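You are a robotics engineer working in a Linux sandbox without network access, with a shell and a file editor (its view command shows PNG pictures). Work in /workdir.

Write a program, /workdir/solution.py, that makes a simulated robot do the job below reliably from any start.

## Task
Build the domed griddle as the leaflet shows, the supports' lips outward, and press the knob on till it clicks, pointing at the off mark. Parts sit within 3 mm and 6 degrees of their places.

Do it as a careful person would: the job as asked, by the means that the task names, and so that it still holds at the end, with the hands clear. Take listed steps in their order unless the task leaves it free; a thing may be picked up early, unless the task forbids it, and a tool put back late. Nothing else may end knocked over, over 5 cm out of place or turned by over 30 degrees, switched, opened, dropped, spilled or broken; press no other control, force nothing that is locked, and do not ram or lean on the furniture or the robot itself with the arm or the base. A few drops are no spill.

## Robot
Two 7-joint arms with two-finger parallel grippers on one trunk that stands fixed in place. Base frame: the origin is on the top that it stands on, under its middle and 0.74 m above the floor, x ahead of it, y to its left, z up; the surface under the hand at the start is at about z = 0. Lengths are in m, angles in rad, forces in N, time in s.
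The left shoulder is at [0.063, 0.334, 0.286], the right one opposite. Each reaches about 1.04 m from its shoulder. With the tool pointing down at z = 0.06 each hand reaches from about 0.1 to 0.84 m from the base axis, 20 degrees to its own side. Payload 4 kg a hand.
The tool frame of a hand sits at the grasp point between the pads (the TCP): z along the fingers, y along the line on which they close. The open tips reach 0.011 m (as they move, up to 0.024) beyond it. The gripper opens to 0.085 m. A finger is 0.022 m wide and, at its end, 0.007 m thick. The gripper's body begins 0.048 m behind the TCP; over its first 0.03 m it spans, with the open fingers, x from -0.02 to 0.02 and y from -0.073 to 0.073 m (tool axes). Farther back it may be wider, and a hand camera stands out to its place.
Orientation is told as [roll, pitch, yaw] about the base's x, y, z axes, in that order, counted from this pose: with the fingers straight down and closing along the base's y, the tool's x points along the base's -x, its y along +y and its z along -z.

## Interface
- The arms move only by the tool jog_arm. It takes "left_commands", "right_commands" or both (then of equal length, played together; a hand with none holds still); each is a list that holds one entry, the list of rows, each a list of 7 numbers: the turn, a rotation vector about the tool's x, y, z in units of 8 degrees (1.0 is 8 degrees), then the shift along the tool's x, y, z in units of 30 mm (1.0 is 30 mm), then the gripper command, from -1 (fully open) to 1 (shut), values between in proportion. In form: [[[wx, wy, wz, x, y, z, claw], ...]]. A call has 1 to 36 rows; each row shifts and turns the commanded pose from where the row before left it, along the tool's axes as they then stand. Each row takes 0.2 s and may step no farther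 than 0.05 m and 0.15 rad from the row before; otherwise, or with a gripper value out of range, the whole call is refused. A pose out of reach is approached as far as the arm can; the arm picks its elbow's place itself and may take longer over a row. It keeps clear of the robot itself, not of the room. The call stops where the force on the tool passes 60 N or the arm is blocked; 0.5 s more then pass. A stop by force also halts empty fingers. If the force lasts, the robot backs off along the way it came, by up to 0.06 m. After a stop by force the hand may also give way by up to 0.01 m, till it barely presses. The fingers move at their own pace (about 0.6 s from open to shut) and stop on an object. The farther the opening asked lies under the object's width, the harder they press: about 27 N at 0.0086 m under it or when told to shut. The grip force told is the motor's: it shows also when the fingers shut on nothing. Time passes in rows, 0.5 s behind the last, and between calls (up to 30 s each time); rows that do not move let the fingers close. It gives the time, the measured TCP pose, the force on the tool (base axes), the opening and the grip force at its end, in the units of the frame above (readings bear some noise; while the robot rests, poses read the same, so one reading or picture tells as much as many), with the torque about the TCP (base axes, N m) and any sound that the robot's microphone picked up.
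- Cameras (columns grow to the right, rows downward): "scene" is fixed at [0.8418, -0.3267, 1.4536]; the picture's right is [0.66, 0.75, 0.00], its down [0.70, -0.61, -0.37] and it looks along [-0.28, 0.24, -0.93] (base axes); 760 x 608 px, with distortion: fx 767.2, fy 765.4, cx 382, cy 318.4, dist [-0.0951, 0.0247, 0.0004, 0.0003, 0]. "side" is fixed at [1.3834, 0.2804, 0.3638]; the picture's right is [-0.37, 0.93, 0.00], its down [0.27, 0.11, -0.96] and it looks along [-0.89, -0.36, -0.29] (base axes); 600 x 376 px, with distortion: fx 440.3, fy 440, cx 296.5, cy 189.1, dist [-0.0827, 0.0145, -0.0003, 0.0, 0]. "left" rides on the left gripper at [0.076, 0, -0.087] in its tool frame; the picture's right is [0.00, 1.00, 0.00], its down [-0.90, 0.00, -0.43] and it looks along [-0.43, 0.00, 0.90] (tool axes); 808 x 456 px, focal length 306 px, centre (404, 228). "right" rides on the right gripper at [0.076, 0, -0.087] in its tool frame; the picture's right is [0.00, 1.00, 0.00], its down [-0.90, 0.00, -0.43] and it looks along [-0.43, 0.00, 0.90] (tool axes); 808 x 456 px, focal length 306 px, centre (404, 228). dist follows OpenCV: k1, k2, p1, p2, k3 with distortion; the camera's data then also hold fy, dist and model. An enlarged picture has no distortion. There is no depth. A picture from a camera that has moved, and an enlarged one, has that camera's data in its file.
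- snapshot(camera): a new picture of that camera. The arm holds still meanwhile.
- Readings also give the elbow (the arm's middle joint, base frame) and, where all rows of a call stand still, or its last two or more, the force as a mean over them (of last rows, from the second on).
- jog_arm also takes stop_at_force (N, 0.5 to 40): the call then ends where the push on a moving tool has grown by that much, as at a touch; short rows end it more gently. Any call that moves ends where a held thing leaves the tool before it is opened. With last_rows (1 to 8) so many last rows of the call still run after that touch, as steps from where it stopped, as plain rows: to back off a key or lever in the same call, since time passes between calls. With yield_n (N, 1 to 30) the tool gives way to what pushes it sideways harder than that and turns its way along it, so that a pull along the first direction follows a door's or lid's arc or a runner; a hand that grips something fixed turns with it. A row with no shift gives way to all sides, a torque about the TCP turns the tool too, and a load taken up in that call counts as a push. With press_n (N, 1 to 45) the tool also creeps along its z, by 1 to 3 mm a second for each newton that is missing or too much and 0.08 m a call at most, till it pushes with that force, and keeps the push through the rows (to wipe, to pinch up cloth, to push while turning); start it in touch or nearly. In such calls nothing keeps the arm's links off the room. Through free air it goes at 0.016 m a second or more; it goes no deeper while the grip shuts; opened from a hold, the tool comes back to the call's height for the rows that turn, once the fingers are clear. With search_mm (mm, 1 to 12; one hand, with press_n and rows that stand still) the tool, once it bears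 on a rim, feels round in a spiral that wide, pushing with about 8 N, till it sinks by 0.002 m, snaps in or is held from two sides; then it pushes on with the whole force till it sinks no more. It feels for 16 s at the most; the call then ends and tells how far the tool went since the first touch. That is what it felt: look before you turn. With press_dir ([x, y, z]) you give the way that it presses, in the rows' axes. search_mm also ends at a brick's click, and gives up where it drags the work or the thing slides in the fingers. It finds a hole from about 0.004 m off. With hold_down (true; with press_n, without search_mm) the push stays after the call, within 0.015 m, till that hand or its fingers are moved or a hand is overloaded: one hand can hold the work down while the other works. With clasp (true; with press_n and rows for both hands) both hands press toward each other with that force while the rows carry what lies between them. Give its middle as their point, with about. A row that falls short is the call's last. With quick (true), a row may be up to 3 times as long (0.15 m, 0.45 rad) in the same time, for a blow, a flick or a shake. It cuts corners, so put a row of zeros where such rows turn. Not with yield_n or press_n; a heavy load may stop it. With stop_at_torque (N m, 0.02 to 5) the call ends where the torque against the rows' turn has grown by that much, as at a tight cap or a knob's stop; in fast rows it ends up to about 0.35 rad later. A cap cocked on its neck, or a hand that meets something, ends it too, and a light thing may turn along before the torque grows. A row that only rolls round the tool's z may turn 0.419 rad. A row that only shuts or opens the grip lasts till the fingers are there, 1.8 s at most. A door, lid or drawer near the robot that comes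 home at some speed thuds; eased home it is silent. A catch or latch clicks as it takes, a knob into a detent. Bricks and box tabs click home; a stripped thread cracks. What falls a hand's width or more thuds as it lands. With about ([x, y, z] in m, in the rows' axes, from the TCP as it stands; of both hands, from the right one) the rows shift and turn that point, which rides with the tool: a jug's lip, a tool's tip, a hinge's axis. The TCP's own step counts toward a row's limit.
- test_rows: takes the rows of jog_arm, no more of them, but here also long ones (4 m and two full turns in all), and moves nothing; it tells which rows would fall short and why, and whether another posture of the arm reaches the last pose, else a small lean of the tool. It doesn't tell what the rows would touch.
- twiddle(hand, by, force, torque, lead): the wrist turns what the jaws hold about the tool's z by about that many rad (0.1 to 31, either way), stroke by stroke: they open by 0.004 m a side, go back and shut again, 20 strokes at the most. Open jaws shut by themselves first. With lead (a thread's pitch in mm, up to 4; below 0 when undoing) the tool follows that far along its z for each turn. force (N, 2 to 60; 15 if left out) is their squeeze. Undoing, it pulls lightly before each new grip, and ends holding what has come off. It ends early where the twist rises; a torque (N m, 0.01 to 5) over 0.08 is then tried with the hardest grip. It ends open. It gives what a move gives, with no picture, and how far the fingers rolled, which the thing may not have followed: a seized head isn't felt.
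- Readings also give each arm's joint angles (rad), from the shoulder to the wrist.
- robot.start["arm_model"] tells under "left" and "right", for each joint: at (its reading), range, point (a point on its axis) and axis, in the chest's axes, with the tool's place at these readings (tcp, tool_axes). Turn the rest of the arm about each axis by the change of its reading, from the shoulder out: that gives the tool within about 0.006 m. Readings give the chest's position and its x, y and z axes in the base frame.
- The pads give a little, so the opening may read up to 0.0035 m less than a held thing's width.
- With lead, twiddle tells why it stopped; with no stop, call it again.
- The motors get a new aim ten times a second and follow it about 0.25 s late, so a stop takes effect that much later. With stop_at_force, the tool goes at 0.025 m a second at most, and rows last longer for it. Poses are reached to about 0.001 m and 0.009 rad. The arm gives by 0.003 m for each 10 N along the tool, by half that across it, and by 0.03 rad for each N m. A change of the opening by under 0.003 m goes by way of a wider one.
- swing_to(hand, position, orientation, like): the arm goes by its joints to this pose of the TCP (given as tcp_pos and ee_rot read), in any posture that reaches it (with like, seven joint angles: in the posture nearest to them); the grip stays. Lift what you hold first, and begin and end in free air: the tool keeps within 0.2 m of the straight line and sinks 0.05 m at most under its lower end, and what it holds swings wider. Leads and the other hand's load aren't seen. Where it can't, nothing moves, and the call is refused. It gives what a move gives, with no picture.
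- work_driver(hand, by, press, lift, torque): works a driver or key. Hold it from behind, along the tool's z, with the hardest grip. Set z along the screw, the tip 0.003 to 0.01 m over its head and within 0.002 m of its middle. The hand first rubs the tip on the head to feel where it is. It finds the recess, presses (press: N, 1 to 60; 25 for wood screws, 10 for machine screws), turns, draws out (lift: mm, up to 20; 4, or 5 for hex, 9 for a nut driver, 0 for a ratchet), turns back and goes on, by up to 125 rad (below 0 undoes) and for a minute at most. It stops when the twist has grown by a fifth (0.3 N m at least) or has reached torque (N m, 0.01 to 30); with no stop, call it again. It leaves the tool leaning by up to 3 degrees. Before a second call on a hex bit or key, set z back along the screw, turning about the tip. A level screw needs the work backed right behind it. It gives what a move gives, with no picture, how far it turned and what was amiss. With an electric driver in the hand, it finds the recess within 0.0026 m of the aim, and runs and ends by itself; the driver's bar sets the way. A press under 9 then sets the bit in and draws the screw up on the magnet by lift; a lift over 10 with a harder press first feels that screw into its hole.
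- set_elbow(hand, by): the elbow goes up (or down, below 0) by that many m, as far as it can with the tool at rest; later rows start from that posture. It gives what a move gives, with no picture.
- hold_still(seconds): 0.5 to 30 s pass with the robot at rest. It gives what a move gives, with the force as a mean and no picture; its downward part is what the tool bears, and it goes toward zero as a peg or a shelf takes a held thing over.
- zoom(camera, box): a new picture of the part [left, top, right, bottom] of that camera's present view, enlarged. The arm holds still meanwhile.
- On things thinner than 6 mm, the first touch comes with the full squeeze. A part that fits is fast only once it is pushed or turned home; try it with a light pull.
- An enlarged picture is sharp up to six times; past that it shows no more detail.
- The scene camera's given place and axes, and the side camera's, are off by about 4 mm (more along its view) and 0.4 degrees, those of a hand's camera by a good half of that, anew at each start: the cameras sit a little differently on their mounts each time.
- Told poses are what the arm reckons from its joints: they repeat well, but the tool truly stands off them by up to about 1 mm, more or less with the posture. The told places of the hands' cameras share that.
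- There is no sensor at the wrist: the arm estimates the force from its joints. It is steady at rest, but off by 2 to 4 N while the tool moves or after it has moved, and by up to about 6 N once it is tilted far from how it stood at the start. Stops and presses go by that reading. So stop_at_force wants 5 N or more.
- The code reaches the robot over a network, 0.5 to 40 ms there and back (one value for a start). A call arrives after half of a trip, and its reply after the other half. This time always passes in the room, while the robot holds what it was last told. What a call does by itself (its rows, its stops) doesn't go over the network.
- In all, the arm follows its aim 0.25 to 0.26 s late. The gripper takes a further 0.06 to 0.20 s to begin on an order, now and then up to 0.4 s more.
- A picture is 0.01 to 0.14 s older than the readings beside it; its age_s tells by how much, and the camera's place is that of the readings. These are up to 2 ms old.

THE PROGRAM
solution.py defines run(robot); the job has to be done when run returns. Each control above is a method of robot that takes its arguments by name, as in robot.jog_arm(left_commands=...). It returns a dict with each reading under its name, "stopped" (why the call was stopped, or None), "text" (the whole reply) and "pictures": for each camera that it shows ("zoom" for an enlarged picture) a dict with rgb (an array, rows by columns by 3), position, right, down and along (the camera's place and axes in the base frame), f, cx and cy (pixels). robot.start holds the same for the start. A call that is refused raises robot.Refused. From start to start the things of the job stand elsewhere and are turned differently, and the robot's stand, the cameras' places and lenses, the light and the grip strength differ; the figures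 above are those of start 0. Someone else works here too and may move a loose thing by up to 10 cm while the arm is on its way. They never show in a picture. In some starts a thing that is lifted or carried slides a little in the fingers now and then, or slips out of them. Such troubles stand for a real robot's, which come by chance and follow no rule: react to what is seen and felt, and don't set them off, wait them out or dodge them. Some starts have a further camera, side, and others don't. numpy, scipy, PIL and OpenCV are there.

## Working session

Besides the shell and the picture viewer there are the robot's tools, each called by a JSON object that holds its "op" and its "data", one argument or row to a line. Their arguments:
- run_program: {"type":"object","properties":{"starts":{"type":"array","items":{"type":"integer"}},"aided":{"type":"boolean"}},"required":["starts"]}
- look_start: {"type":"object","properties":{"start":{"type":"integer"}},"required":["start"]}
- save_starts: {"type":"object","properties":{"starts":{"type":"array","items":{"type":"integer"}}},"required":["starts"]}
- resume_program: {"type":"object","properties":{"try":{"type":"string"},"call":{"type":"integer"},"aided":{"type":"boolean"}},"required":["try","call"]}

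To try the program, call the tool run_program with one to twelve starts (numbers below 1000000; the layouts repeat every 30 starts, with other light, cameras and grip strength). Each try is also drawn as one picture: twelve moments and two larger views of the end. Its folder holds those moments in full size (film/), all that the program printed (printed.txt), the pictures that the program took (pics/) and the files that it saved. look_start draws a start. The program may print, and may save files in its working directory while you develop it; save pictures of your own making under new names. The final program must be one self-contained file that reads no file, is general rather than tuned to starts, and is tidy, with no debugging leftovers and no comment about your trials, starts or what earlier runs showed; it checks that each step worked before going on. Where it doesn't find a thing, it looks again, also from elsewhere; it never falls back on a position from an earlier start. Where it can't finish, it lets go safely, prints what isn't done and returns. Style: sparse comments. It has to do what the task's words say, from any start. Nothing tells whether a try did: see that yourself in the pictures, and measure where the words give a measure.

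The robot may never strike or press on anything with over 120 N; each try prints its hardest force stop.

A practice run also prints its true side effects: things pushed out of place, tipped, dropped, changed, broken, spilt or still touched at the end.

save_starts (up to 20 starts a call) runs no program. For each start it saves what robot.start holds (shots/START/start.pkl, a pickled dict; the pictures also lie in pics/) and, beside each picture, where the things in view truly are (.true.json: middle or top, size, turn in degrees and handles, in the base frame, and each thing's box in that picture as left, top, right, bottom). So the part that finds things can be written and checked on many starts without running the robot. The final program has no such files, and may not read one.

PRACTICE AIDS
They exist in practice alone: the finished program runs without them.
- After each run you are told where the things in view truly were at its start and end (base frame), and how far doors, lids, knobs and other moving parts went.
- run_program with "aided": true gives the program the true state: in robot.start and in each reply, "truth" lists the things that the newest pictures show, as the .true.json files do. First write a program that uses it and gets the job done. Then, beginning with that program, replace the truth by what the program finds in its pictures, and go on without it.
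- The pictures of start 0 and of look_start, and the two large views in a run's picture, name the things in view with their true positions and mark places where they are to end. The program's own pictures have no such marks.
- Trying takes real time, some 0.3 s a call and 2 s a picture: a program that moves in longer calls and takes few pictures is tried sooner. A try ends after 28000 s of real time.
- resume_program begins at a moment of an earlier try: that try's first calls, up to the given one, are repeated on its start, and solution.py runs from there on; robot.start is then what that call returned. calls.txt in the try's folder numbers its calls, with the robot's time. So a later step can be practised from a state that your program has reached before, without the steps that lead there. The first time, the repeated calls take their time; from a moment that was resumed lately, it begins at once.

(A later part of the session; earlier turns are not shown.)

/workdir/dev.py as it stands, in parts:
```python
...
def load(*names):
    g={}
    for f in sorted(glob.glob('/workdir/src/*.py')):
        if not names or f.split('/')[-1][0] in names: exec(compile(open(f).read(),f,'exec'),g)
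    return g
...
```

```bash
cd /workdir && tail -45 runs/013_start20/log.txt | cut -c1-330
```

```text
[141  255.1]   . swing_to 0 {} r [231.6 118.5 150.1] F[0.8 0.4 0.1] g0.0141 dq0.009  
[142  257.0] measure_base [323.7 147.5   0.3] yaw-143.7 up[-0.  0.  1.] ERR[0.6 0.5 2.8] dyaw0.3 tilt0 share0.91 0.2s
[143  257.0]   . jog_arm 1 {} r [237.4 118.6 111.3] F[-0.2  0.8 -0.8] g0.0141   right joints allow a turn about the tool's z of: [2.443, -5.236]
[145  258.0] in_hand support 0.6958647966384888 x[-0.8  0.1 -0.8] [-0.   1.3  0.1 -0. ] ERR[-0.3  0.7  1.3] dyaw0.2 tilt1 0.0s
[145  258.0] measure_base [323.5 147.3   0.3] yaw-143.6 up[-0.  0.  1.] ERR[0.4 0.3 2.8] dyaw0.4 tilt0 share0.93 0.2s
[146  258.0]   . jog_arm 3 {} r [238.4 117.7 102.5] F[-0.6  0.1  0.5] g0.0141   right joints allow a turn about the tool's z of: [2.443, -5.236]
[147  259.6]   . jog_arm 3 {} r [237.9 118.4 103.2] F[-0.8  0.5 -0.3] g0.0141   right joints allow a turn about the tool's z of: [2.443, -5.236]
[147  260.7] settle [-0.   0.2  0.2] [-0.29  0.02  0.3 ] 0.0s
[148  260.7]   . jog_arm 10 {'stop_at_force': 7} r [238.2 118.7  89.2] F[-0.8 -0.2  1.3] g0.0141  STOP stopped in row 10 (right hand): the force on the tool changed by as much as was asked; the commanded pose now lies on the row's line, as far along as the tool got 
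[149  263.3]   . jog_arm 1 {} r [238.2 118.7  89.1] F[-0.6  0.3  0.7] g0.024   right joints allow a turn about the tool's z of: [2.443, -5.236]
[150  264.3]   . jog_arm 4 {} r [236.3 118.8 140.1] F[-0.2  1.2 -1. ] g0.024   right joints allow a turn about the tool's z of: [2.443, -5.061]
[151  265.6] insert support off [-0.8 -0.1  2.5] yaw-0.2 up[-0.  0.  1.] share0.72 ERR[0.5 0.6 2.4] dyaw-0.8 tilt0 1.1s
[151  265.6] > take knob
[151  265.6] plan_move knob left c3.3 w0.033 lean40 q[ 0.45  0.69 -0.49  2.01 -0.27  0.99  2.45] 1.0s
[151  265.6] > study knob
[151  265.6] route right 1 0.0s
[151  265.6] route right 1 0.0s
[152  265.6]   . swing_to 0 {} r [ 319.7 -179.6  300. ] F[1.6 1.8 0.9] g0.024 dq0.049  
[152  269.6] route left 1 0.0s
[152  269.6] route left 1 0.0s
[153  269.6]   . swing_to 0 {} l [143.3  50.2 124.8] F[ 0.3  0.  -1.2] g0.024 dq0.073  
[154  273.3] examine knob True col0.52 edg0.67 [105.7  51.6  -0. ] yaw163.6 up[-0.  0.  1.] ERR[-0.3  0.6 -0.7] dyaw-3.4 tilt0 0.5s
[154  273.3] plan_move knob left c3.4 w0.033 lean40 q[ 0.46  0.69 -0.49  2.01 -0.27  0.99  2.45] 1.0s
[155  273.3]   . jog_arm 1 {} l [143.5  50.4 124.8] F[ 0.   0.4 -1.2] g0.0459   left joints allow a turn about the tool's z of: [2.618, -6.109]
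[155  275.8] route left 1 0.0s
[156  275.8]   . swing_to 0 {} l [137.3  51.2 115.2] F[-1.9  0.3 -3.4] g0.0459 dq0.044  
[157  277.9] examine knob True col0.60 edg0.78 [106.   51.1   0.1] yaw165.1 up[0. 0. 1.] ERR[-0.   0.1 -0.6] dyaw-1.9 tilt0 0.5s
[158  277.9]   . jog_arm 1 {} l [138.   50.7 114.9] F[-1.6 -0.9 -3. ] g0.0459   left joints allow a turn about the tool's z of: [2.443, -6.283]
[159  279.3]   . jog_arm 19 {'stop_at_force': 7} l [117.3  50.8  28.7] F[-0.6  0.1 -2.1] g0.0459   left joints allow a turn about the tool's z of: [2.094, -6.283]
[160  283.6]   . jog_arm 1 {} l [117.3  50.7  28.9] F[ 0.  -0.3 -2.2] g0.0324   left joints allow a turn about the tool's z of: [2.094, -6.283]
[161  285.2]   . jog_arm 7 {} l [138.3  50.3 115.4] F[-1.1  0.4 -2.7] g0.0324   left joints allow a turn about the tool's z of: [2.443, -6.283]
[161  287.2] route left 2 0.1s
[162  287.2]   . swing_to 0 {} l [178.8 135.8 166.4] F[ 0.1 -0.2 -2.1] g0.0324 dq0.012  
[163  289.0]   . swing_to 0 {} l [278.4 255.6 150.4] F[-0.4 -1.6  0.1] g0.0324 dq0.015  
[164  291.5] measure_base [323.7 146.3   0.6] yaw-144.1 up[-0.  0.  1.] ERR[ 0.5 -0.6  3.1] dyaw-0.1 tilt0 share0.67 0.2s
[165  291.5]   . jog_arm 2 {} l [268.1 241.1  95.3] F[-1.4  0.  -0.8] g0.0324   left joints allow a turn about the tool's z of: [2.443, -6.283]
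[167  292.7] in_hand knob 0.5622255802154541 x[ 0.8  0.4 -0.3] [0.  0.6 0.2 0.1] ERR[-0.6  0.1  0.1] dyaw-1.9 tilt0 0.0s
[167  292.7] measure_base [323.3 146.7   0.7] yaw-144.1 up[-0.  0.  1.] ERR[ 0.1 -0.2  3.2] dyaw-0.1 tilt0 share0.74 0.2s
[168  292.7]   . jog_arm 3 {} l [268.8 241.4  87.8] F[-1.2  0.3 -0.6] g0.0324   left joints allow a turn about the tool's z of: [2.443, -6.283]
[168  294.3] settle [ 0.2 -0.2 -0.1] [-0.11 -0.03  0.32] 0.0s
[169  294.3]   . jog_arm 12 {'stop_at_force': 7} l [268.5 241.5  70. ] F[-1.1 -0.5  0.8] g0.0324  STOP stopped in row 12 (left hand): the force on the tool changed by as much as was asked; the commanded pose now lies on the row's line, as far along as the tool got 
[170  297.2]   . jog_arm 8 {'press_n': 30} l [268.4 241.6  69.3] F[ 1.4 -1.2 27.8] g0.0324   left joints allow a turn about the tool's z of: [2.269, -6.283]
[171  299.4]   . jog_arm 1 {} l [268.4 241.6  69.2] F[ 0.3  0.2 -1.8] g0.042   left joints allow a turn about the tool's z of: [2.443, -6.283]
[172  301.2]   . jog_arm 5 {} l [277.5 252.5 130.8] F[-1.3 -0.2 -1.6] g0.042   left joints allow a turn about the tool's z of: [2.443, -6.283]
[173  302.7] insert knob off [0.7 0.3 0.8] yaw0.3 up[0.02 0.   1.  ] share0.68 ERR[-0.3  0.3  0.4] dyaw-1.8 tilt0 1.0s
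```

View /workdir/start0/pics/000_scene.png

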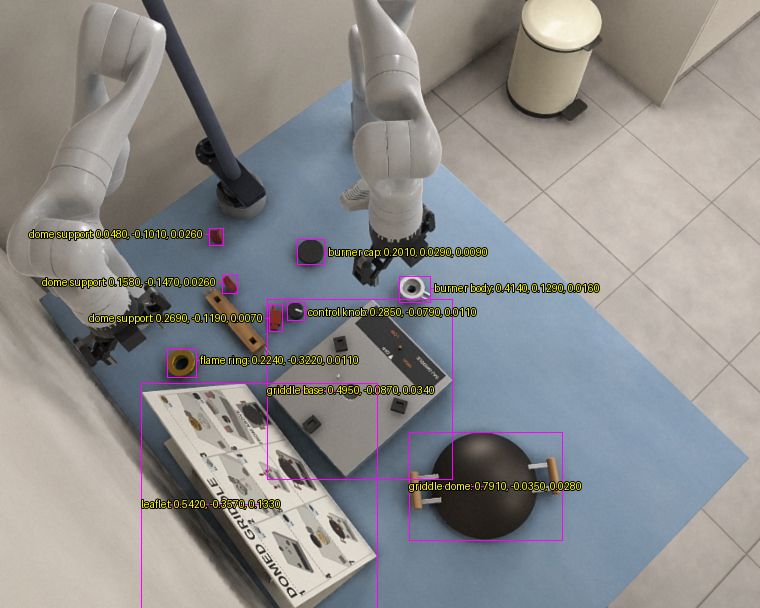

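```bash
cd /workdir && tail -8 runs/013_start20/calls.txt | cut -c1-600; grep -il "click\|sound\|heard" runs/013_start*/* | head; grep -h -i "click\|sound\|heard" runs/013_start*/log.txt | cut -c1-400 | head; for s in 2 15 26 ; do grep -A8 "'stop_at_force': 7" runs/013_start$s/log.txt | tail -12 | cut -c1-260; done
```

```text
166 292.7 s snapshot
167 292.8 s zoom
168 294.3 s jog_arm
169 297.2 s jog_arm
170 299.4 s jog_arm
171 301.2 s jog_arm
172 302.7 s jog_arm
173 302.8 s zoom
runs/013_start15/log.txt
runs/013_start6/log.txt
[107  186.5]   . swing_to 0 {} r [427.9   9.7 238.7] F[0.4 0.6 1. ] g0.0 dq0.006  heard: thud
[154  287.7]   . jog_arm 1 {} r [193.6 134.1  65. ] F[-0.2 -1.1 -1.5] g0.0421   right joints allow a turn about the tool's z of: [1.047, -6.283] | heard: pop
[137  247.7] route left 1 0.0s
[137  247.7] route left 1 0.0s
[138  247.7]   . swing_to 0 {} l [359.3 330.1 300.2] F[0.8 0.9 0.9] g0.032 dq0.155  
[138  249.7] route right 2 0.1s
[139  249.7]   . swing_to 0 {} r [213.3  -7.4 116.2] F[-1.3 -1.1 -2.3] g0.0328 dq0.028  
[140  251.1]   . swing_to 0 {} r [174.4 109.5 149.5] F[ 0.4  0.8 -1.9] g0.0328 dq0.019  
--
[147  256.6]   . jog_arm 12 {'stop_at_force': 7} r [175.5 104.7  70.9] F[ 0.4  0.7 -3. ] g0.0328  STOP stopped in row 11 (right hand): the force on the tool changed by as much as was asked; the commanded pose now lies on the row's line, as far along as the too
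[148  259.4]   . jog_arm 8 {'press_n': 30} r [175.2 105.8  65.1] F[-2.6 -5.  26.2] g0.0328   right joints allow a turn about the tool's z of: [2.967, -3.665]
[149  261.5]   . jog_arm 1 {} r [175.2 105.8  65.1] F[-0.7 -0.1 -1.7] g0.0428   right joints allow a turn about the tool's z of: [3.142, -3.665]
[150  263.0]   . jog_arm 7 {} r [174.5 108.1 125.2] F[ 0.4  1.4 -3.2] g0.0428   right joints allow a turn about the tool's z of: [3.665, -3.665]
[151  265.0] insert knob off [-1.3 -0.  -3.6] yaw-0.5 up[-0.01  0.    1.  ] share0.34 ERR[-0.4  0.9 -4.2] dyaw-1.8 tilt0 1.1s
[ 96  168.4] route right 1 0.0s
[ 96  168.4] route right 1 0.0s
--
[103  176.6]   . jog_arm 15 {'stop_at_force': 7} r [ 407.5 -214.2   47.2] F[ 0.  -0.4  0.3] g0.0344   right joints allow a turn about the tool's z of: [1.92, -6.283]
[104  180.1]   . jog_arm 1 {} r [ 407.5 -214.4   48.2] F[ 0.  -0.2 -0.3] g0.0218   right joints allow a turn about the tool's z of: [1.92, -6.283]
[105  181.2]   . jog_arm 6 {} r [ 407.6 -214.6  115.9] F[-0.4 -1.5 -1.2] g0.0218   right joints allow a turn about the tool's z of: [1.92, -6.283]
[105  183.0] route left 1 0.0s
[105  183.0] route left 1 0.0s
[106  183.0]   . swing_to 0 {} l [272.3 542.2 300. ] F[-0.9  0.1 -3.8] g0.0318 dq0.106  
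[106  186.5] route right 2 0.1s
[107  186.5]   . swing_to 0 {} r [427.9   9.7 238.7] F[0.4 0.6 1. ] g0.0 dq0.006  heard: thud
[108  189.1]   . swing_to 0 {} r [427.7   9.2 238.6] F[0.6 3.  2.2] g0.0 dq1.141 STOP stopped (right hand): the held thing left the tool; the commanded pose is now the measured one 
[139  274.7] route left 1 0.0s
[140  274.7]   . swing_to 0 {} l [403.5 175.8 150.2] F[-0.2 -1.7  1. ] g0.0324 dq0.017  
[141  280.7] measure_base [296.9 177.6   0.4] yaw89.1 up[ 0. -0.  1.] ERR[-0.1 -0.4  2.9] dyaw0.1 tilt0 share0.63 0.1s
[142  280.7]   . jog_arm 2 {} l [402.8 174.8  96. ] F[ 1.3 -1.   0. ] g0.0324   left joints allow a turn about the tool's z of: [5.934, -2.443]
[144  281.9] in_hand knob 0.7425949573516846 x[ 0.3  0.2 -0.9] [ 0.1 -0.1 -0.   0.1] ERR[0.1 0.1 1.5] dyaw0.1 tilt0 0.0s
[144  281.9] measure_base [296.5 177.5   0.5] yaw89.1 up[ 0. -0.  1.] ERR[-0.5 -0.5  3. ] dyaw0.1 tilt0 share0.61 0.2s
--
[148  285.7]   . jog_arm 12 {'stop_at_force': 7} l [402.  175.9  70.3] F[-0.7 -0.3  2.3] g0.0324  STOP stopped in row 12 (left hand): the force on the tool changed by as much as was asked; the commanded pose now lies on the row's line, as far along as the tool
[149  288.6]   . jog_arm 8 {'press_n': 30} l [402.1 175.4  65.6] F[-7.6  1.7 29. ] g0.0324   left joints allow a turn about the tool's z of: [5.934, -2.443]
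[150  290.8]   . jog_arm 1 {} l [402.  175.5  65.6] F[-1.4 -1.   2.8] g0.042   left joints allow a turn about the tool's z of: [5.934, -2.443]
[151  292.1]   . jog_arm 6 {} l [401.9 174.9 129.1] F[ 0.3 -0.7  0.8] g0.042   left joints allow a turn about the tool's z of: [5.934, -2.618]
[152  293.8] insert knob off [-0.3  0.3 -2.4] yaw0.8 up[0. 0. 1.] share0.55 ERR[ 0.2 -0.4 -2.6] dyaw0.9 tilt0 0.8sgrep: runs/013_start15/film: Is a directory
grep: runs/013_start15/pics: Is a directory
grep: runs/013_start19/film: Is a directory
grep: runs/013_start19/pics: Is a directory
grep: runs/013_start2/film: Is a directory
grep: runs/013_start2/pics: Is a directory
grep: runs/013_start20/film: Is a directory
grep: runs/013_start20/pics: Is a directory
grep: runs/013_start23/film: Is a directory
grep: runs/013_start23/pics: Is a directory
grep: runs/013_start26/film: Is a directory
grep: runs/013_start26/pics: Is a directory
grep: runs/013_start27/film: Is a directory
grep: runs/013_start27/pics: Is a directory
grep: runs/013_start6/film: Is a directory
grep: runs/013_start6/pics: Is a directory
```

```bash
cd /workdir && for s in 2 6 15 19 23 26 27; do echo "== $s"; grep -B7 -A1 " ! " runs/013_start$s/log.txt | cut -c1-230 | sed 's/[a-z]* joints allow.*//' | head -40; done
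```

```text
== 2
[ 27   55.4]   . swing_to 0 {} l [ 100.1 -117.8  131. ] F[-0.7  2.9  0.4] g0.0612 dq0.007  
[ 28   59.4] examine ring True col0.43 edg0.74 [ 101.8 -116.3    0.1] yaw0.3 up[-0. -0.  1.] ERR[-0.2  0.7  0.1] dyaw-174.7 tilt0 0.3s
[ 28   59.4] plan_move ring left c1.5 w0.0554 lean10 q[ 1.54  0.65 -0.01  1.6   0.11  1.03 -2.66] 1.0s
[ 29   59.4]   . jog_arm 1 {} l [ 100.6 -117.8  131.2] F[-1.4  2.2  0.5] g0.0684   
[ 29   61.8] route left 1 0.0s
[ 30   61.8]   . swing_to 0 {} l [  98.  -122.9  114.5] F[-2.   1.2  1.1] g0.0684 dq0.018  
[ 31   63.0] examine ring False col0.40 edg0.40 [ 101.6 -116.2    0. ] yaw0.2 up[-0. -0.  1.] ERR[-0.4  0.8  0. ] dyaw-174.8 tilt0 0.2s
[ 31   63.0] ! take the ring isn't where it was
[ 31   63.0] > take cap
== 6
[  6   17.8] route left 1 0.0s
[  7   17.8]   . swing_to 0 {} l [115.2 -47.6 135.8] F[ 0.4 -0.2 -1.1] g0.0853 dq0.010  
[  8   21.4] examine body True col0.41 edg0.57 [108.6 -49.7   0.1] yaw-28.2 up[-0. -0.  1.] ERR[-0.3  0.   0.1] dyaw-0.2 tilt0 1.4s
[  8   21.4] plan_move body left c2.8 w0.0518 lean30 q[ 1.16  0.72  0.02  1.62 -0.34  1.25 -0.48] 0.8s
[  9   21.4]   . jog_arm 1 {} l [115.5 -47.3 135.9] F[-0.1  0.3 -1.3] g0.0653   
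[  9   24.6] route right 2 1.4s
[  9   24.6] route right None 4.2s
[  9   24.6] ! take the right arm has no free way
[  9   24.6] > take ring
== 15
[105  181.2]   . jog_arm 6 {} r [ 407.6 -214.6  115.9] F[-0.4 -1.5 -1.2] g0.0218   
[105  183.0] route left 1 0.0s
[105  183.0] route left 1 0.0s
[106  183.0]   . swing_to 0 {} l [272.3 542.2 300. ] F[-0.9  0.1 -3.8] g0.0318 dq0.106  
[106  186.5] route right 2 0.1s
[107  186.5]   . swing_to 0 {} r [427.9   9.7 238.7] F[0.4 0.6 1. ] g0.0 dq0.006  heard: thud
[108  189.1]   . swing_to 0 {} r [427.7   9.2 238.6] F[0.6 3.  2.2] g0.0 dq1.141 STOP stopped (right hand): the held thing left the tool; the commanded pose is now the measured one 
[108  189.9] ! insert stopped (right hand): the held thing left the tool; the commanded pose is now the measured one
[108  189.9] Traceback (most recent call last):
== 19
[ 91  169.6]   . jog_arm 4 {} l [527.1 208.3 140. ] F[ 1.1 -0.6  0.8] g0.0243   
[ 92  170.9] insert support off [-0.7 -0.   0.3] yaw0.2 up[-0.01  0.    1.  ] share0.50 ERR[-0.3 -0.3 -0.2] dyaw0.1 tilt0 0.9s
[ 92  170.9] > take support
[ 92  170.9] plan_move support left c1.6 w0.0132 lean10 q[ 0.94  0.87  0.01  1.16 -0.2   1.1  -1.62] 0.3s
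[ 92  170.9] > study support
[ 92  170.9] route right 2 4.1s
[ 92  170.9] route right None 6.0s
[ 92  170.9] ! study the right arm has no free way
[ 92  170.9] ! take the right arm has no free way
[ 92  170.9] > take support
== 23
[152  267.6] route right None 4.1s
[152  267.6] route left 1 0.0s
[152  267.6] route left 1 0.0s
[153  267.6]   . swing_to 0 {} l [466.1 438.8 329.9] F[0.5 0.2 0.5] g0.0324 dq0.023  
[153  272.6] route right None 4.1s
[153  272.6] route right 2 2.8s
[153  272.6] route right None 4.3s
[153  272.6] ! study the right arm has no free way
[153  272.6] ! take the right arm has no free way
== 26
[ 10   25.4]   . swing_to 0 {} r [ 349.6 -407.5  300. ] F[2.7 0.9 0.4] g0.0852 dq0.099  
[ 10   29.3] route left 1 0.0s
[ 11   29.3]   . swing_to 0 {} l [ 213.8 -168.   114.9] F[ 2.  -0.6  1.8] g0.0652 dq0.024  
[ 12   34.4] examine body True col0.48 edg0.72 [ 216.6 -162.4    0.2] yaw17.9 up[-0.  0.  1.] ERR[-0.8 -0.3  0.2] dyaw-0.1 tilt0 1.3s
[ 13   34.4]   . jog_arm 1 {} l [ 213.4 -168.8  114.7] F[ 0.9 -1.1  1.7] g0.0652   
[ 14   36.6]   . jog_arm 16 {'stop_at_force': 7} l [ 216.3 -164.4   41.5] F[-1.   0.   1.7] g0.0652   
[ 15   40.3]   . jog_arm 1 {} l [ 216.2 -164.4   41.7] F[-1.   0.1  1.5] g0.0   
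[ 15   41.8] ! take the body isn't gripped
[ 15   41.8] > take ring
== 27
[144  266.3] route left 1 0.0s
[144  266.3] route left 1 0.0s
[145  266.3]   . swing_to 0 {} l [465.6 439.3 329.9] F[ 0.9 -0.4 -0.4] g0.032 dq0.011  
[145  272.3] route right None 4.5s
[145  272.3] route right None 5.0s
[145  272.3] route right None 5.4s
[145  272.3] route right None 4.8s
[145  272.3] ! study a place can't be looked at
[145  272.3] ! take a place can't be looked at
```

```bash
cd /workdir && for s in 2 6 15 19 20 26; do echo "== $s"; grep -A22 "> take knob" runs/013_start$s/log.txt | grep -c .; tail -12 runs/013_start$s/log.txt | cut -c1-230 | sed 's/[a-z]* joints allow a turn about the tool.s z of: [^|]*//' ; cat runs/013_start$s/printed.txt | tail -5; done
```

```text
== 2
23
[141  252.7] measure_base [281.2 112.2   0.2] yaw-84.4 up[-0.  0.  1.] ERR[ 0.2 -0.8  2.7] dyaw-0.4 tilt0 share0.59 0.2s
[142  252.7]   . jog_arm 2 {} r [175.3 104.8  96.6] F[ 1.  1. -2.] g0.0328   
[144  253.9] in_hand knob 0.6824133992195129 x[ 0.6  0.4 -0.5] [ 0.  -0.2 -0.   0.2] ERR[0.  0.5 1. ] dyaw-2.0 tilt1 0.0s
[144  253.9] measure_base [281.4 112.2   0.2] yaw-84.3 up[-0.  0.  1.] ERR[ 0.3 -0.8  2.7] dyaw-0.3 tilt0 share0.73 0.2s
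[145  253.9]   . jog_arm 3 {} r [176.  104.3  89. ] F[-0.4 -0.4 -2. ] g0.0328   
[146  255.4]   . jog_arm 3 {} r [175.1 104.2  87.8] F[ 0.8  0.4 -3.2] g0.0328   
[146  256.6] settle [-0.1  0.2 -0.2] [-0.01 -0.2  -0.35] 0.0s
[147  256.6]   . jog_arm 12 {'stop_at_force': 7} r [175.5 104.7  70.9] F[ 0.4  0.7 -3. ] g0.0328  STOP stopped in row 11 (right hand): the force on the tool changed by as much as was asked; the commanded pose now lies on the row's
[148  259.4]   . jog_arm 8 {'press_n': 30} r [175.2 105.8  65.1] F[-2.6 -5.  26.2] g0.0328   
[149  261.5]   . jog_arm 1 {} r [175.2 105.8  65.1] F[-0.7 -0.1 -1.7] g0.0428   
[150  263.0]   . jog_arm 7 {} r [174.5 108.1 125.2] F[ 0.4  1.4 -3.2] g0.0428   
[151  265.0] insert knob off [-1.3 -0.  -3.6] yaw-0.5 up[-0.01  0.    1.  ] share0.34 ERR[-0.4  0.9 -4.2] dyaw-1.8 tilt0 1.1s
ring the ring isn't where it was
calls 151 clock 265.0
== 6
23
[146  277.7]   . jog_arm 2 {} r [194.8 130.7  95.5] F[-0.1  0.7 -0.9] g0.0325   
[148  278.9] in_hand knob 0.714618980884552 x[ 0.9 -0.3 -1.3] [-0.  -0.3  0.  -1.8] ERR[ 0.3 -0.2  0.4] dyaw-1.4 tilt1 0.0s
[148  278.9] measure_base [300.4 133.1   0.1] yaw-89.2 up[ 0. -0.  1.] ERR[ 0.4 -0.8  2.6] dyaw-0.2 tilt0 share0.92 0.2s
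[149  278.9]   . jog_arm 3 {} r [194.1 132.1  86.9] F[ 0.3  0.  -0.4] g0.0325   
[150  280.5]   . jog_arm 3 {} r [194.1 132.1  87. ] F[ 0.1 -0.2  0.2] g0.0325   
[151  281.7]   . jog_arm 3 {} r [193.4 132.9  86.4] F[ 0.3 -0.2 -0.3] g0.0325   
[151  282.8] settle [-0.5  0.1 -0.3] [ 0.21 -0.04  0.25] 0.0s
[152  282.8]   . jog_arm 11 {'stop_at_force': 7} r [194.1 132.8  69.6] F[ 0.4  0.5 -3. ] g0.0325  STOP stopped in row 11 (right hand): the force on the tool changed by as much as was asked; the commanded pose now lies on the row's
[153  285.5]   . jog_arm 8 {'press_n': 30} r [193.6 134.   65. ] F[-2.7 -8.6 28.4] g0.0325   
[154  287.7]   . jog_arm 1 {} r [193.6 134.1  65. ] F[-0.2 -1.1 -1.5] g0.0421   | heard: pop
[155  289.6]   . jog_arm 7 {} r [193.9 133.3 125.1] F[-0.4 -0.3 -1.4] g0.0421   
[156  291.6] insert knob off [-1.6  0.1 -2.7] yaw1.6 up[-0.01 -0.    1.  ] share0.53 ERR[ 0.6  0.4 -3.2] dyaw0.4 tilt0 1.1s
body the right arm has no free way
calls 156 clock 291.6
== 15
0
    try: r = f(*a, **k)
             ~^^^^^^^^^
  File "solution.py", line 1345, in insert
    self.go(hand, start[cost.argmin()])
    ~~~~~~~^^^^^^^^^^^^^^^^^^^^^^^^^^^^
  File "solution.py", line 1130, in go
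    self.travel(hand, goal)
    ~~~~~~~~~~~^^^^^^^^^^^^
  File "solution.py", line 1141, in travel
    raise Trouble(stopped)
<run_path>.Trouble: stopped (right hand): the held thing left the tool; the commanded pose is now the measured one

  File "solution.py", line 1141, in travel
    raise Trouble(stopped)
<run_path>.Trouble: stopped (right hand): the held thing left the tool; the commanded pose is now the measured one

calls 108 clock 189.9
== 19
23
[129  243.8]   . jog_arm 2 {} r [304.8 217.   97. ] F[0.4 1.2 1.6] g0.0324   
[131  244.9] in_hand knob 0.6099377274513245 x[ 0.6  0.3 -1. ] [ 0.  -0.1  0.  -0. ] ERR[ 0.5 -0.6  0.6] dyaw0.8 tilt0 0.0s
[131  244.9] measure_base [410.5 212.5   0.1] yaw-92.2 up[-0. -0.  1.] ERR[ 0.6 -0.5  2.6] dyaw-0.2 tilt0 share0.86 0.2s
[132  244.9]   . jog_arm 3 {} r [304.9 217.3  87.6] F[0.6 1.2 3. ] g0.0324   
[133  246.5]   . jog_arm 3 {} r [304.9 217.3  87.6] F[0.2 1.2 3. ] g0.0324   
[134  247.6]   . jog_arm 3 {} r [305.3 217.1  87.2] F[1.6 1.  0.5] g0.0324   
[134  248.7] settle [ 0.3 -0.   0.2] [-0.05 -0.18  0.32] 0.0s
[135  248.7]   . jog_arm 12 {'stop_at_force': 7} r [305.  216.8  69.5] F[1.3 1.3 1.3] g0.0324  STOP stopped in row 12 (right hand): the force on the tool changed by as much as was asked; the commanded pose now lies on the row's li
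[136  251.7]   . jog_arm 8 {'press_n': 30} r [304.7 218.4  64.7] F[-3.1 -8.5 27.6] g0.0324   
[137  253.9]   . jog_arm 1 {} r [304.6 218.4  64.8] F[1.  1.5 1.7] g0.042   
[138  255.4]   . jog_arm 7 {} r [304.3 217.6 122.8] F[1.2 0.8 0.6] g0.042   
[139  257.4] insert knob off [-1.9  0.1 -2.9] yaw0.5 up[-0.01  0.    1.  ] share0.50 ERR[-0.1  1.3 -3.2] dyaw1.3 tilt0 1.1s
support the right arm has no free way
calls 139 clock 257.4
== 20
23
[163  289.0]   . swing_to 0 {} l [278.4 255.6 150.4] F[-0.4 -1.6  0.1] g0.0324 dq0.015  
[164  291.5] measure_base [323.7 146.3   0.6] yaw-144.1 up[-0.  0.  1.] ERR[ 0.5 -0.6  3.1] dyaw-0.1 tilt0 share0.67 0.2s
[165  291.5]   . jog_arm 2 {} l [268.1 241.1  95.3] F[-1.4  0.  -0.8] g0.0324   
[167  292.7] in_hand knob 0.5622255802154541 x[ 0.8  0.4 -0.3] [0.  0.6 0.2 0.1] ERR[-0.6  0.1  0.1] dyaw-1.9 tilt0 0.0s
[167  292.7] measure_base [323.3 146.7   0.7] yaw-144.1 up[-0.  0.  1.] ERR[ 0.1 -0.2  3.2] dyaw-0.1 tilt0 share0.74 0.2s
[168  292.7]   . jog_arm 3 {} l [268.8 241.4  87.8] F[-1.2  0.3 -0.6] g0.0324   
[168  294.3] settle [ 0.2 -0.2 -0.1] [-0.11 -0.03  0.32] 0.0s
[169  294.3]   . jog_arm 12 {'stop_at_force': 7} l [268.5 241.5  70. ] F[-1.1 -0.5  0.8] g0.0324  STOP stopped in row 12 (left hand): the force on the tool changed by as much as was asked; the commanded pose now lies on the row's 
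[170  297.2]   . jog_arm 8 {'press_n': 30} l [268.4 241.6  69.3] F[ 1.4 -1.2 27.8] g0.0324   
[171  299.4]   . jog_arm 1 {} l [268.4 241.6  69.2] F[ 0.3  0.2 -1.8] g0.042   
[172  301.2]   . jog_arm 5 {} l [277.5 252.5 130.8] F[-1.3 -0.2 -1.6] g0.042   
[173  302.7] insert knob off [0.7 0.3 0.8] yaw0.3 up[0.02 0.   1.  ] share0.68 ERR[-0.3  0.3  0.4] dyaw-1.8 tilt0 1.0s
calls 173 clock 302.7
== 26
23
[142  280.7]   . jog_arm 2 {} l [402.8 174.8  96. ] F[ 1.3 -1.   0. ] g0.0324   
[144  281.9] in_hand knob 0.7425949573516846 x[ 0.3  0.2 -0.9] [ 0.1 -0.1 -0.   0.1] ERR[0.1 0.1 1.5] dyaw0.1 tilt0 0.0s
[144  281.9] measure_base [296.5 177.5   0.5] yaw89.1 up[ 0. -0.  1.] ERR[-0.5 -0.5  3. ] dyaw0.1 tilt0 share0.61 0.2s
[145  281.9]   . jog_arm 3 {} l [402.3 174.6  87.7] F[ 1.  -1.1  2.2] g0.0324   
[146  283.4]   . jog_arm 3 {} l [401.8 176.   86.4] F[ 1.3 -1.2  1.6] g0.0324   
[147  284.5]   . jog_arm 3 {} l [401.9 175.7  87.3] F[ 0.5 -0.8  0.3] g0.0324   
[147  285.7] settle [-0.3  0.1 -0. ] [ 0.01  0.06 -0.02] 0.0s
[148  285.7]   . jog_arm 12 {'stop_at_force': 7} l [402.  175.9  70.3] F[-0.7 -0.3  2.3] g0.0324  STOP stopped in row 12 (left hand): the force on the tool changed by as much as was asked; the commanded pose now lies on the row's 
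[149  288.6]   . jog_arm 8 {'press_n': 30} l [402.1 175.4  65.6] F[-7.6  1.7 29. ] g0.0324   
[150  290.8]   . jog_arm 1 {} l [402.  175.5  65.6] F[-1.4 -1.   2.8] g0.042   
[151  292.1]   . jog_arm 6 {} l [401.9 174.9 129.1] F[ 0.3 -0.7  0.8] g0.042   
[152  293.8] insert knob off [-0.3  0.3 -2.4] yaw0.8 up[0. 0. 1.] share0.55 ERR[ 0.2 -0.4 -2.6] dyaw0.9 tilt0 0.8s
body the body isn't gripped
calls 152 clock 293.8
```

```bash
cd /workdir && grep -i knob alltruth.txt | head -5; python3 - <<'E'
import pickle
for s in (2,6,19,20,26):
    V=pickle.load(open(f'/workdir/runs/013_start{s}/views.pkl','rb'))
    print(s,V[-1]['truth']['knob'], V[-1]['truth']['base'][0]['centre'])
E
```

```text
body [.414,.129,.016] y19 t0 [.066,.052,.032]; cap [.201,.029,.009] y-97 t0 [.056,.056,.017]; knob [.285,-.079,.011] y-63 t0 [.033,.033,.021]; supp [.048,-.101,.026] y45 t0 [.022,.014,.052]; supp [.158,-.147,.026] y-177 t0 [.022,.014,.052]; supp [.269,-.119,.007] y-137 t90 [.022,.014,.052]; ring [.224,-.322,.011] y-129 t0 [.056,.056,.022]; base [.495,-.087,.034] y-179 t0 [.23,.275,.067]; dome [.791,-.035,.028] y54 t0 [.278,.2,.055]; leaf [.542,-.357,.133] y177 t0 [.42,.193,.265]
body [.042,.109,.016] y19 t0 [.066,.052,.032]; cap [.237,-.217,.009] y-94 t0 [.056,.056,.017]; knob [.082,-.035,.011] y128 t0 [.033,.033,.021]; supp [.173,-.159,.031] y-135 t0 [.022,.014,.052]; supp [.252,-.007,.026] y-104 t0 [.022,.014,.052]; supp [.301,-.119,.026] y-10 t0 [.022,.014,.052]; ring [.161,.018,.011] y3 t0 [.056,.056,.022]; base [.347,.165,.034] y-134 t0 [.23,.275,.067]; dome [.527,.424,.028] y-83 t0 [.278,.2,.055]; leaf [.556,-.023,.133] y-131 t0 [.42,.193,.265]
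body [.187,-.151,.016] y99 t0 [.066,.052,.032]; cap [.497,-.299,.009] y27 t0 [.056,.056,.017]; knob [.26,-.103,.011] y-115 t0 [.033,.033,.021]; supp [.357,-.15,.026] y-173 t0 [.022,.014,.052]; supp [.411,-.048,.026] y101 t0 [.022,.014,.052]; supp [.434,-.178,.026] y77 t0 [.022,.014,.052]; ring [.102,-.117,.011] y175 t0 [.056,.056,.022]; base [.281,.113,.034] y-84 t0 [.23,.275,.067]; dome [.284,.458,.028] y20 t0 [.278,.2,.055]; leaf [.571,.078,.133] y-89 t0 [.42,.193,.265]
body [.22,-.096,.016] y167 t0 [.066,.052,.032]; cap [.501,-.363,.009] y-54 t0 [.056,.056,.017]; knob [.417,-.177,.011] y16 t0 [.033,.033,.021]; supp [.436,-.277,.011] y-110 t90 [.022,.014,.052]; supp [.485,-.12,.031] y-90 t0 [.022,.014,.052]; supp [.528,-.175,.011] y1 t90 [.022,.014,.052]; ring [.269,-.206,.011] y115 t0 [.056,.056,.022]; base [.39,.12,.034] y-94 t0 [.23,.275,.067]; dome [.384,.473,.028] y108 t0 [.278,.2,.055]; leaf [.657,.029,.133] y-91 t0 [.42,.193,.265]
body [.105,-.566,.016] y12 t0 [.066,.052,.032]; cap [.253,-.653,.009] y-158 t0 [.056,.056,.017]; knob [.269,-.509,.011] y-67 t0 [.033,.033,.021]; supp [.338,-.514,.026] y-5 t0 [.022,.014,.052]; supp [.484,-.56,.026] y138 t0 [.022,.014,.052]; supp [.509,-.431,.026] y148 t0 [.022,.014,.052]; ring [.312,-.432,.011] y119 t0 [.056,.056,.022]; base [.278,-.248,.034] y-93 t0 [.23,.275,.067]; dome [.21,.107,.028] y-88 t0 [.278,.2,.055]; leaf [.565,-.135,.133] y-92 t0 [.42,.193,.265]
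2 [{'name': 'control knob', 'centre': [0.176, 0.102, 0.052], 'size': [0.033, 0.033, 0.021], 'yaw': -83.0, 'tilt': 0, 'foot_top_z': [0.041, 0.062]}] [0.281, 0.113, 0.034]
6 [{'name': 'control knob', 'centre': [0.194, 0.133, 0.052], 'size': [0.033, 0.033, 0.021], 'yaw': -88.0, 'tilt': 0, 'foot_top_z': [0.041, 0.062]}] [0.3, 0.134, 0.034]
19 [{'name': 'control knob', 'centre': [0.305, 0.217, 0.052], 'size': [0.033, 0.033, 0.021], 'yaw': -93.0, 'tilt': 0, 'foot_top_z': [0.041, 0.062]}] [0.41, 0.213, 0.034]
20 [{'name': 'control knob', 'centre': [0.261, 0.232, 0.052], 'size': [0.033, 0.033, 0.021], 'yaw': -142.0, 'tilt': 0, 'foot_top_z': [0.041, 0.062]}] [0.323, 0.147, 0.034]
26 [{'name': 'control knob', 'centre': [0.402, 0.176, 0.052], 'size': [0.033, 0.033, 0.021], 'yaw': 89.0, 'tilt': 0, 'foot_top_z': [0.041, 0.062]}] [0.297, 0.178, 0.034]
```

```bash
cd /workdir && cp solution.py /tmp/sol_dev.py && cat > solution.py <<'E'
import numpy as np
from scipy.spatial.transform import Rotation
def run(robot):
    s=robot.start
    print(sorted(s.keys()))
    R=Rotation.from_euler("xyz", s["left_ee_rot"]).as_matrix()@np.diag([-1.,1,-1])
    d=R.T@np.array([0,0,-1.])
    def step(mm,n=1,**k):
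        r=robot.jog_arm(left_commands=[[[0,0,0,*(d*mm/30),1.0]]*n+[[0,0,0,0,0,0,1.0]]*(0 if k else 2)],**k)
        t=[x for x in r.get("truth",[]) or [] if "knob" in x["name"]]
        print(np.round(np.array(r["left_tcp_pos"])*1e3,1),r["left_ft_force"],r["stopped"],[l for l in r["text"].split("\n") if "heard" in l], r.get("heard"), t and t[0]["foot_top_z"])
        return r
    step(2,4)
    for i in range(14): r=step(1)
    print(sorted(r.keys())); print(r["text"])
    for i in range(6): r=step(1)
    for i in range(8): r=step(-1)
E
```

```text
(no output)
```

{"op": "resume_program", "data": {
  "try": "runs/013_start20",
  "call": 168,
  "aided": true
}}

```text
start 20: the program ran to its end; ended at 328 s after 29 calls; force stops 0; side effects: sj knob is still touched; picture: runs/014_start20/film.png
truly, at the start (base frame, m): griddle base middle [0.323, 0.147, 0.034], turned -144.0 degrees; burner body middle [0.025, 0.114, 0.016], turned -156.0 degrees; flame ring middle [0.084, -0.118, 0.011], turned -10.0 degrees; burner cap middle [0.264, -0.256, 0.009], turned 131.0 degrees; dome support middle [0.325, -0.088, 0.026], turned 112.0 degrees; dome support middle [0.278, -0.128, 0.026], turned 141.0 degrees; dome support middle [0.196, -0.207, 0.026], turned -15.0 degrees; griddle dome middle [0.414, 0.43, 0.028], turned 131.0 degrees; control knob middle [0.106, 0.051, 0.011], turned 167.0 degrees; leaflet middle [0.537, -0.062, 0.133], turned -135.0 degrees
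truly, at the end (base frame, m): griddle base middle [0.323, 0.147, 0.034], turned -144.0 degrees; burner body middle [0.331, 0.124, 0.04], turned -144.0 degrees; flame ring middle [0.337, 0.128, 0.059], turned 26.0 degrees; burner cap middle [0.337, 0.128, 0.072], turned 122.0 degrees; dome support middle [0.24, 0.118, 0.067], turned -173.0 degrees; dome support middle [0.375, 0.217, 0.067], turned 66.0 degrees; dome support middle [0.394, 0.051, 0.067], turned -54.0 degrees; griddle dome middle [0.414, 0.43, 0.028], turned 131.0 degrees; control knob middle [0.261, 0.232, 0.052], turned -142.0 degrees; leaflet middle [0.537, -0.062, 0.133], turned -135.0 degrees
68.5 241.3  69.8] [1.1, 1.2, 2.4] None [] None [0.041, 0.062]
[268.5 241.3  69.8] [1.1, 0.9, 5.1] None [] None [0.041, 0.062]
[268.5 241.3  69.8] [1.1, 0.6, 8.1] None [] None [0.041, 0.062]
[268.5 241.3  69.8] [1.3, 0.3, 11.1] None [] None [0.041, 0.062]
['chest axes', 'chest position', 'clock', "left joints allow a turn about the tool's z of", 'left_ee_rot', 'left_elbow', 'left_finger_gap', 'left_ft_force', 'left_ft_torque', 'left_grip_force', 'left_joint angles', 'left_mean force', 'left_tcp_pos', 'pictures', 'right_ee_rot', 'right_elbow', 'right_finger_gap', 'right_ft_force', 'right_ft_torque', 'right_grip_force', 'right_joint angles', 'right_mean force', 'right_tcp_pos', 'stopped', 'text', 'truth']
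clock: 311.8
left_tcp_pos: [0.2685, 0.2413, 0.0698]
left_ee_rot: [0.0, 0.693, 0.894]
left_ft_force: [1.3, 0.3, 11.1]
left_mean force: [1.26, 0.51, 11.15]
left_ft_torque: [-0.15, 0.39, -0.05]
left_finger_gap: 0.0324
left_grip_force: 34.3
left_joint angles: [-0.586, 0.768, -0.541, 2.21, -0.169, 0.756, 2.485]
left_elbow: [0.2981, 0.4958, 0.5909]
right_tcp_pos: [0.3196, -0.1797, 0.3001]
right_ee_rot: [-0.004, 0.0, 2.096]
right_ft_force: [-0.6, 1.1, 1.9]
right_mean force: [-0.59, 1.1, 1.92]
right_ft_torque: [-0.08, -0.11, -0.06]
right_finger_gap: 0.024
right_grip_force: 0.0
right_joint angles: [0.571, -0.002, 0.051, 1.887, 0.0, 1.253, -1.566]
right_elbow: [0.0631, -0.3351, 0.707]
left joints allow a turn about the tool's z of: [2.443, -6.283]
chest position: [-0.0001, 0.0001, 0.2857]
chest axes: [[1.0, 0.0, 0.0001], [0.0, 1.0, 0.0001], [-0.0001, -0.0001, 1.0]]
[268.5 241.3  69.8] [1.6, 0.3, 14.3] None [] None [0.041, 0.062]
[268.5 241.3  69.8] [1.6, -0.1, 17.5] None [] None [0.041, 0.062]
[268.5 241.3  69.7] [1.8, -0.3, 20.3] None [] None [0.041, 0.062]
[268.5 241.3  69.7] [1.8, -0.1, 23.5] None [] None [0.041, 0.062]
[268.5 241.3  69.7] [1.6, 0.1, 26.4] None [] None [0.041, 0.062]
[268.5 241.3  69.6] [1.7, -0.2, 29.3] None [] None [0.041, 0.062]
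[268.5 241.3  69.6] [1.8, -0.3, 26.4] None [] None [0.041, 0.062]
[268.5 241.3  69.5] [1.8, -0.6, 23.4] None [] None [0.041, 0.062]
[268.5 241.3  69.6] [1.2, -0.4, 20.7] None [] None [0.041, 0.062]
[268.5 241.3  69.6] [1.1, -0.4, 17.8] None [] None [0.041, 0.062]
[268.5 241.3  69.6] [1.1, -0.4, 14.9] None [] None [0.041, 0.062]
[268.5 241.2  69.6] [1.0, -0.4, 11.4] None [] None [0.041, 0.062]
[268.5 241.2  69.6] [0.8, -0.2, 8.5] None [] None [0.041, 0.062]
[268.5 241.2  69.6] [0.5, -0.4, 5.5] None [] None [0.041, 0.062]
```

```bash
cd /workdir && head -18 runs/014_start20/printed.txt | cut -c1-400
```

```text
['arm_model', 'chest axes', 'chest position', 'clock', "left joints allow a turn about the tool's z of", 'left_ee_rot', 'left_elbow', 'left_finger_gap', 'left_ft_force', 'left_ft_torque', 'left_grip_force', 'left_joint angles', 'left_mean force', 'left_tcp_pos', 'pictures', 'right_ee_rot', 'right_elbow', 'right_finger_gap', 'right_ft_force', 'right_ft_torque', 'right_grip_force', 'right_joint angl
[268.1 241.7  79.4] [-0.2, 0.7, -0.6] None [] None [0.05, 0.072]
[268.5 241.9  78.2] [-0.2, 0.5, -0.5] None [] None [0.049, 0.071]
[268.4 241.5  77.1] [0.3, 0.6, -1.5] None [] None [0.048, 0.07]
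[268.1 241.5  76. ] [0.4, 0.4, -1.7] None [] None [0.047, 0.068]
[268.4 241.6  75.6] [-0.1, 0.3, -1.5] None [] None [0.046, 0.068]
[268.5 241.5  74.5] [0.3, 1.0, -1.4] None [] None [0.045, 0.067]
[268.4 241.4  73.5] [-0.3, 0.5, -1.4] None [] None [0.044, 0.066]
[268.2 241.5  72.4] [-0.4, 0.5, -1.7] None [] None [0.043, 0.065]
[268.6 241.6  71.2] [1.0, 0.7, -1.0] None [] None [0.042, 0.064]
[268.5 241.3  69.8] [0.7, 1.0, -1.8] None ['heard: snap'] snap [0.041, 0.062]
[268.5 241.3  69.8] [0.9, 1.2, 2.3] None [] None [0.041, 0.062]
[268.5 241.3  69.8] [1.1, 1.2, 2.4] None [] None [0.041, 0.062]
[268.5 241.3  69.8] [1.1, 0.9, 5.1] None [] None [0.041, 0.062]
[268.5 241.3  69.8] [1.1, 0.6, 8.1] None [] None [0.041, 0.062]
[268.5 241.3  69.8] [1.3, 0.3, 11.1] None [] None [0.041, 0.062]
['chest axes', 'chest position', 'clock', "left joints allow a turn about the tool's z of", 'left_ee_rot', 'left_elbow', 'left_finger_gap', 'left_ft_force', 'left_ft_torque', 'left_grip_force', 'left_joint angles', 'left_mean force', 'left_tcp_pos', 'pictures', 'right_ee_rot', 'right_elbow', 'right_finger_gap', 'right_ft_force', 'right_ft_torque', 'right_grip_force', 'right_joint angles', 'right_m
clock: 311.8
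```

```bash
cd /workdir && cat > solution.py <<'E'
import numpy as np
from scipy.spatial.transform import Rotation
def run(robot):
    s=robot.start
    R=Rotation.from_euler("xyz", s["left_ee_rot"]).as_matrix()@np.diag([-1.,1,-1])
    d=R.T@np.array([0,0,-1.])
    def step(mm,n=1,**k):
        r=robot.jog_arm(left_commands=[[[0,0,0,*(d*mm/30),1.0]]*n+[[0,0,0,0,0,0,1.0]]*(0 if k else 2)],**k)
        t=[x for x in r.get("truth",[]) or [] if "knob" in x["name"]]
        print(mm,np.round(r["left_tcp_pos"][2]*1e3,1),r["left_ft_force"][2],r["stopped"] and 1, r.get("heard"), t and t[0]["foot_top_z"][0])
        return r
    step(2,7)
    for i in range(12): r=step(0.5)
    for i in range(16): r=step(-1)
    for i in range(16): r=step(1)
E
```

```text
(no output)
```

{"op": "resume_program", "data": {
  "try": "runs/013_start20",
  "call": 168,
  "aided": true
}}

```text
start 20: the program ran to its end; ended at 346 s after 45 calls; force stops 0; side effects: sj knob is still touched; picture: runs/015_start20/film.png
truly, at the start (base frame, m): griddle base middle [0.323, 0.147, 0.034], turned -144.0 degrees; burner body middle [0.025, 0.114, 0.016], turned -156.0 degrees; flame ring middle [0.084, -0.118, 0.011], turned -10.0 degrees; burner cap middle [0.264, -0.256, 0.009], turned 131.0 degrees; dome support middle [0.325, -0.088, 0.026], turned 112.0 degrees; dome support middle [0.278, -0.128, 0.026], turned 141.0 degrees; dome support middle [0.196, -0.207, 0.026], turned -15.0 degrees; griddle dome middle [0.414, 0.43, 0.028], turned 131.0 degrees; control knob middle [0.106, 0.051, 0.011], turned 167.0 degrees; leaflet middle [0.537, -0.062, 0.133], turned -135.0 degrees
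truly, at the end (base frame, m): griddle base middle [0.323, 0.147, 0.034], turned -144.0 degrees; burner body middle [0.331, 0.124, 0.04], turned -144.0 degrees; flame ring middle [0.337, 0.128, 0.059], turned 26.0 degrees; burner cap middle [0.337, 0.128, 0.072], turned 122.0 degrees; dome support middle [0.24, 0.119, 0.067], turned -173.0 degrees; dome support middle [0.376, 0.217, 0.067], turned 66.0 degrees; dome support middle [0.394, 0.051, 0.067], turned -54.0 degrees; griddle dome middle [0.414, 0.43, 0.028], turned 131.0 degrees; control knob middle [0.261, 0.232, 0.052], turned -142.0 degrees; leaflet middle [0.537, -0.062, 0.133], turned -135.0 degrees
2 73.9 -0.4 None None 0.045
0.5 72.6 -0.2 None None 0.043
0.5 72.5 -0.5 None None 0.043
0.5 72.2 -1.4 None None 0.043
0.5 71.5 0.2 None None 0.042
0.5 71.4 0.0 None None 0.042
0.5 69.9 -0.6 None snap 0.041
0.5 69.9 -0.2 None None 0.041
0.5 69.9 0.2 None None 0.041
0.5 69.9 2.9 None None 0.041
0.5 69.9 3.1 None None 0.041
0.5 69.9 5.7 None None 0.041
0.5 69.9 5.6 None None 0.041
-1 69.9 5.3 None None 0.041
-1 69.9 2.4 None None 0.041
-1 69.9 -0.4 None None 0.041
-1 69.9 -3.6 None None 0.041
-1 69.9 -7.1 None None 0.041
-1 73.0 -1.8 None pop 0.044
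-1 74.6 -2.6 None None 0.045
-1 75.5 -2.7 None None 0.046
-1 76.4 -2.6 None None 0.047
-1 77.3 -2.6 None None 0.048
-1 78.0 -2.7 None None 0.049
-1 78.9 -3.7 None None 0.05
-1 80.0 -3.7 None None 0.051
-1 80.7 -4.2 None None 0.052
-1 82.9 -2.3 None None 0.054
-1 83.9 -3.1 None None 0.055
1 82.4 -2.2 None None 0.054
1 81.9 0.3 None None 0.053
1 80.4 -0.9 None None 0.051
1 80.3 -1.4 None None 0.051
1 78.9 -1.4 None None 0.05
1 77.6 -2.1 None None 0.049
1 76.8 -2.4 None None 0.047
1 75.6 -2.4 None None 0.046
1 74.4 -2.5 None None 0.045
1 73.4 -2.6 None None 0.044
1 72.1 -3.4 None None 0.043
1 71.2 -3.2 None None 0.042
1 70.0 -4.5 None snap 0.041
1 70.0 -3.8 None None 0.041
1 70.0 0.3 None None 0.041
1 69.9 4.0 None None 0.041
```

```bash
cd /workdir && cat runs/015_start20/printed.txt | paste - - - | cut -c1-200
```

```text
2 73.9 -0.4 None None 0.045	0.5 72.6 -0.2 None None 0.043	0.5 72.5 -0.5 None None 0.043
0.5 72.2 -1.4 None None 0.043	0.5 71.5 0.2 None None 0.042	0.5 71.4 0.0 None None 0.042
0.5 69.9 -0.6 None snap 0.041	0.5 69.9 -0.2 None None 0.041	0.5 69.9 0.2 None None 0.041
0.5 69.9 2.9 None None 0.041	0.5 69.9 3.1 None None 0.041	0.5 69.9 5.7 None None 0.041
0.5 69.9 5.6 None None 0.041	-1 69.9 5.3 None None 0.041	-1 69.9 2.4 None None 0.041
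-1 69.9 -0.4 None None 0.041	-1 69.9 -3.6 None None 0.041	-1 69.9 -7.1 None None 0.041
-1 73.0 -1.8 None pop 0.044	-1 74.6 -2.6 None None 0.045	-1 75.5 -2.7 None None 0.046
-1 76.4 -2.6 None None 0.047	-1 77.3 -2.6 None None 0.048	-1 78.0 -2.7 None None 0.049
-1 78.9 -3.7 None None 0.05	-1 80.0 -3.7 None None 0.051	-1 80.7 -4.2 None None 0.052
-1 82.9 -2.3 None None 0.054	-1 83.9 -3.1 None None 0.055	1 82.4 -2.2 None None 0.054
1 81.9 0.3 None None 0.053	1 80.4 -0.9 None None 0.051	1 80.3 -1.4 None None 0.051
1 78.9 -1.4 None None 0.05	1 77.6 -2.1 None None 0.049	1 76.8 -2.4 None None 0.047
1 75.6 -2.4 None None 0.046	1 74.4 -2.5 None None 0.045	1 73.4 -2.6 None None 0.044
1 72.1 -3.4 None None 0.043	1 71.2 -3.2 None None 0.042	1 70.0 -4.5 None snap 0.041
1 70.0 -3.8 None None 0.041	1 70.0 0.3 None None 0.041	1 69.9 4.0 None None 0.041
```

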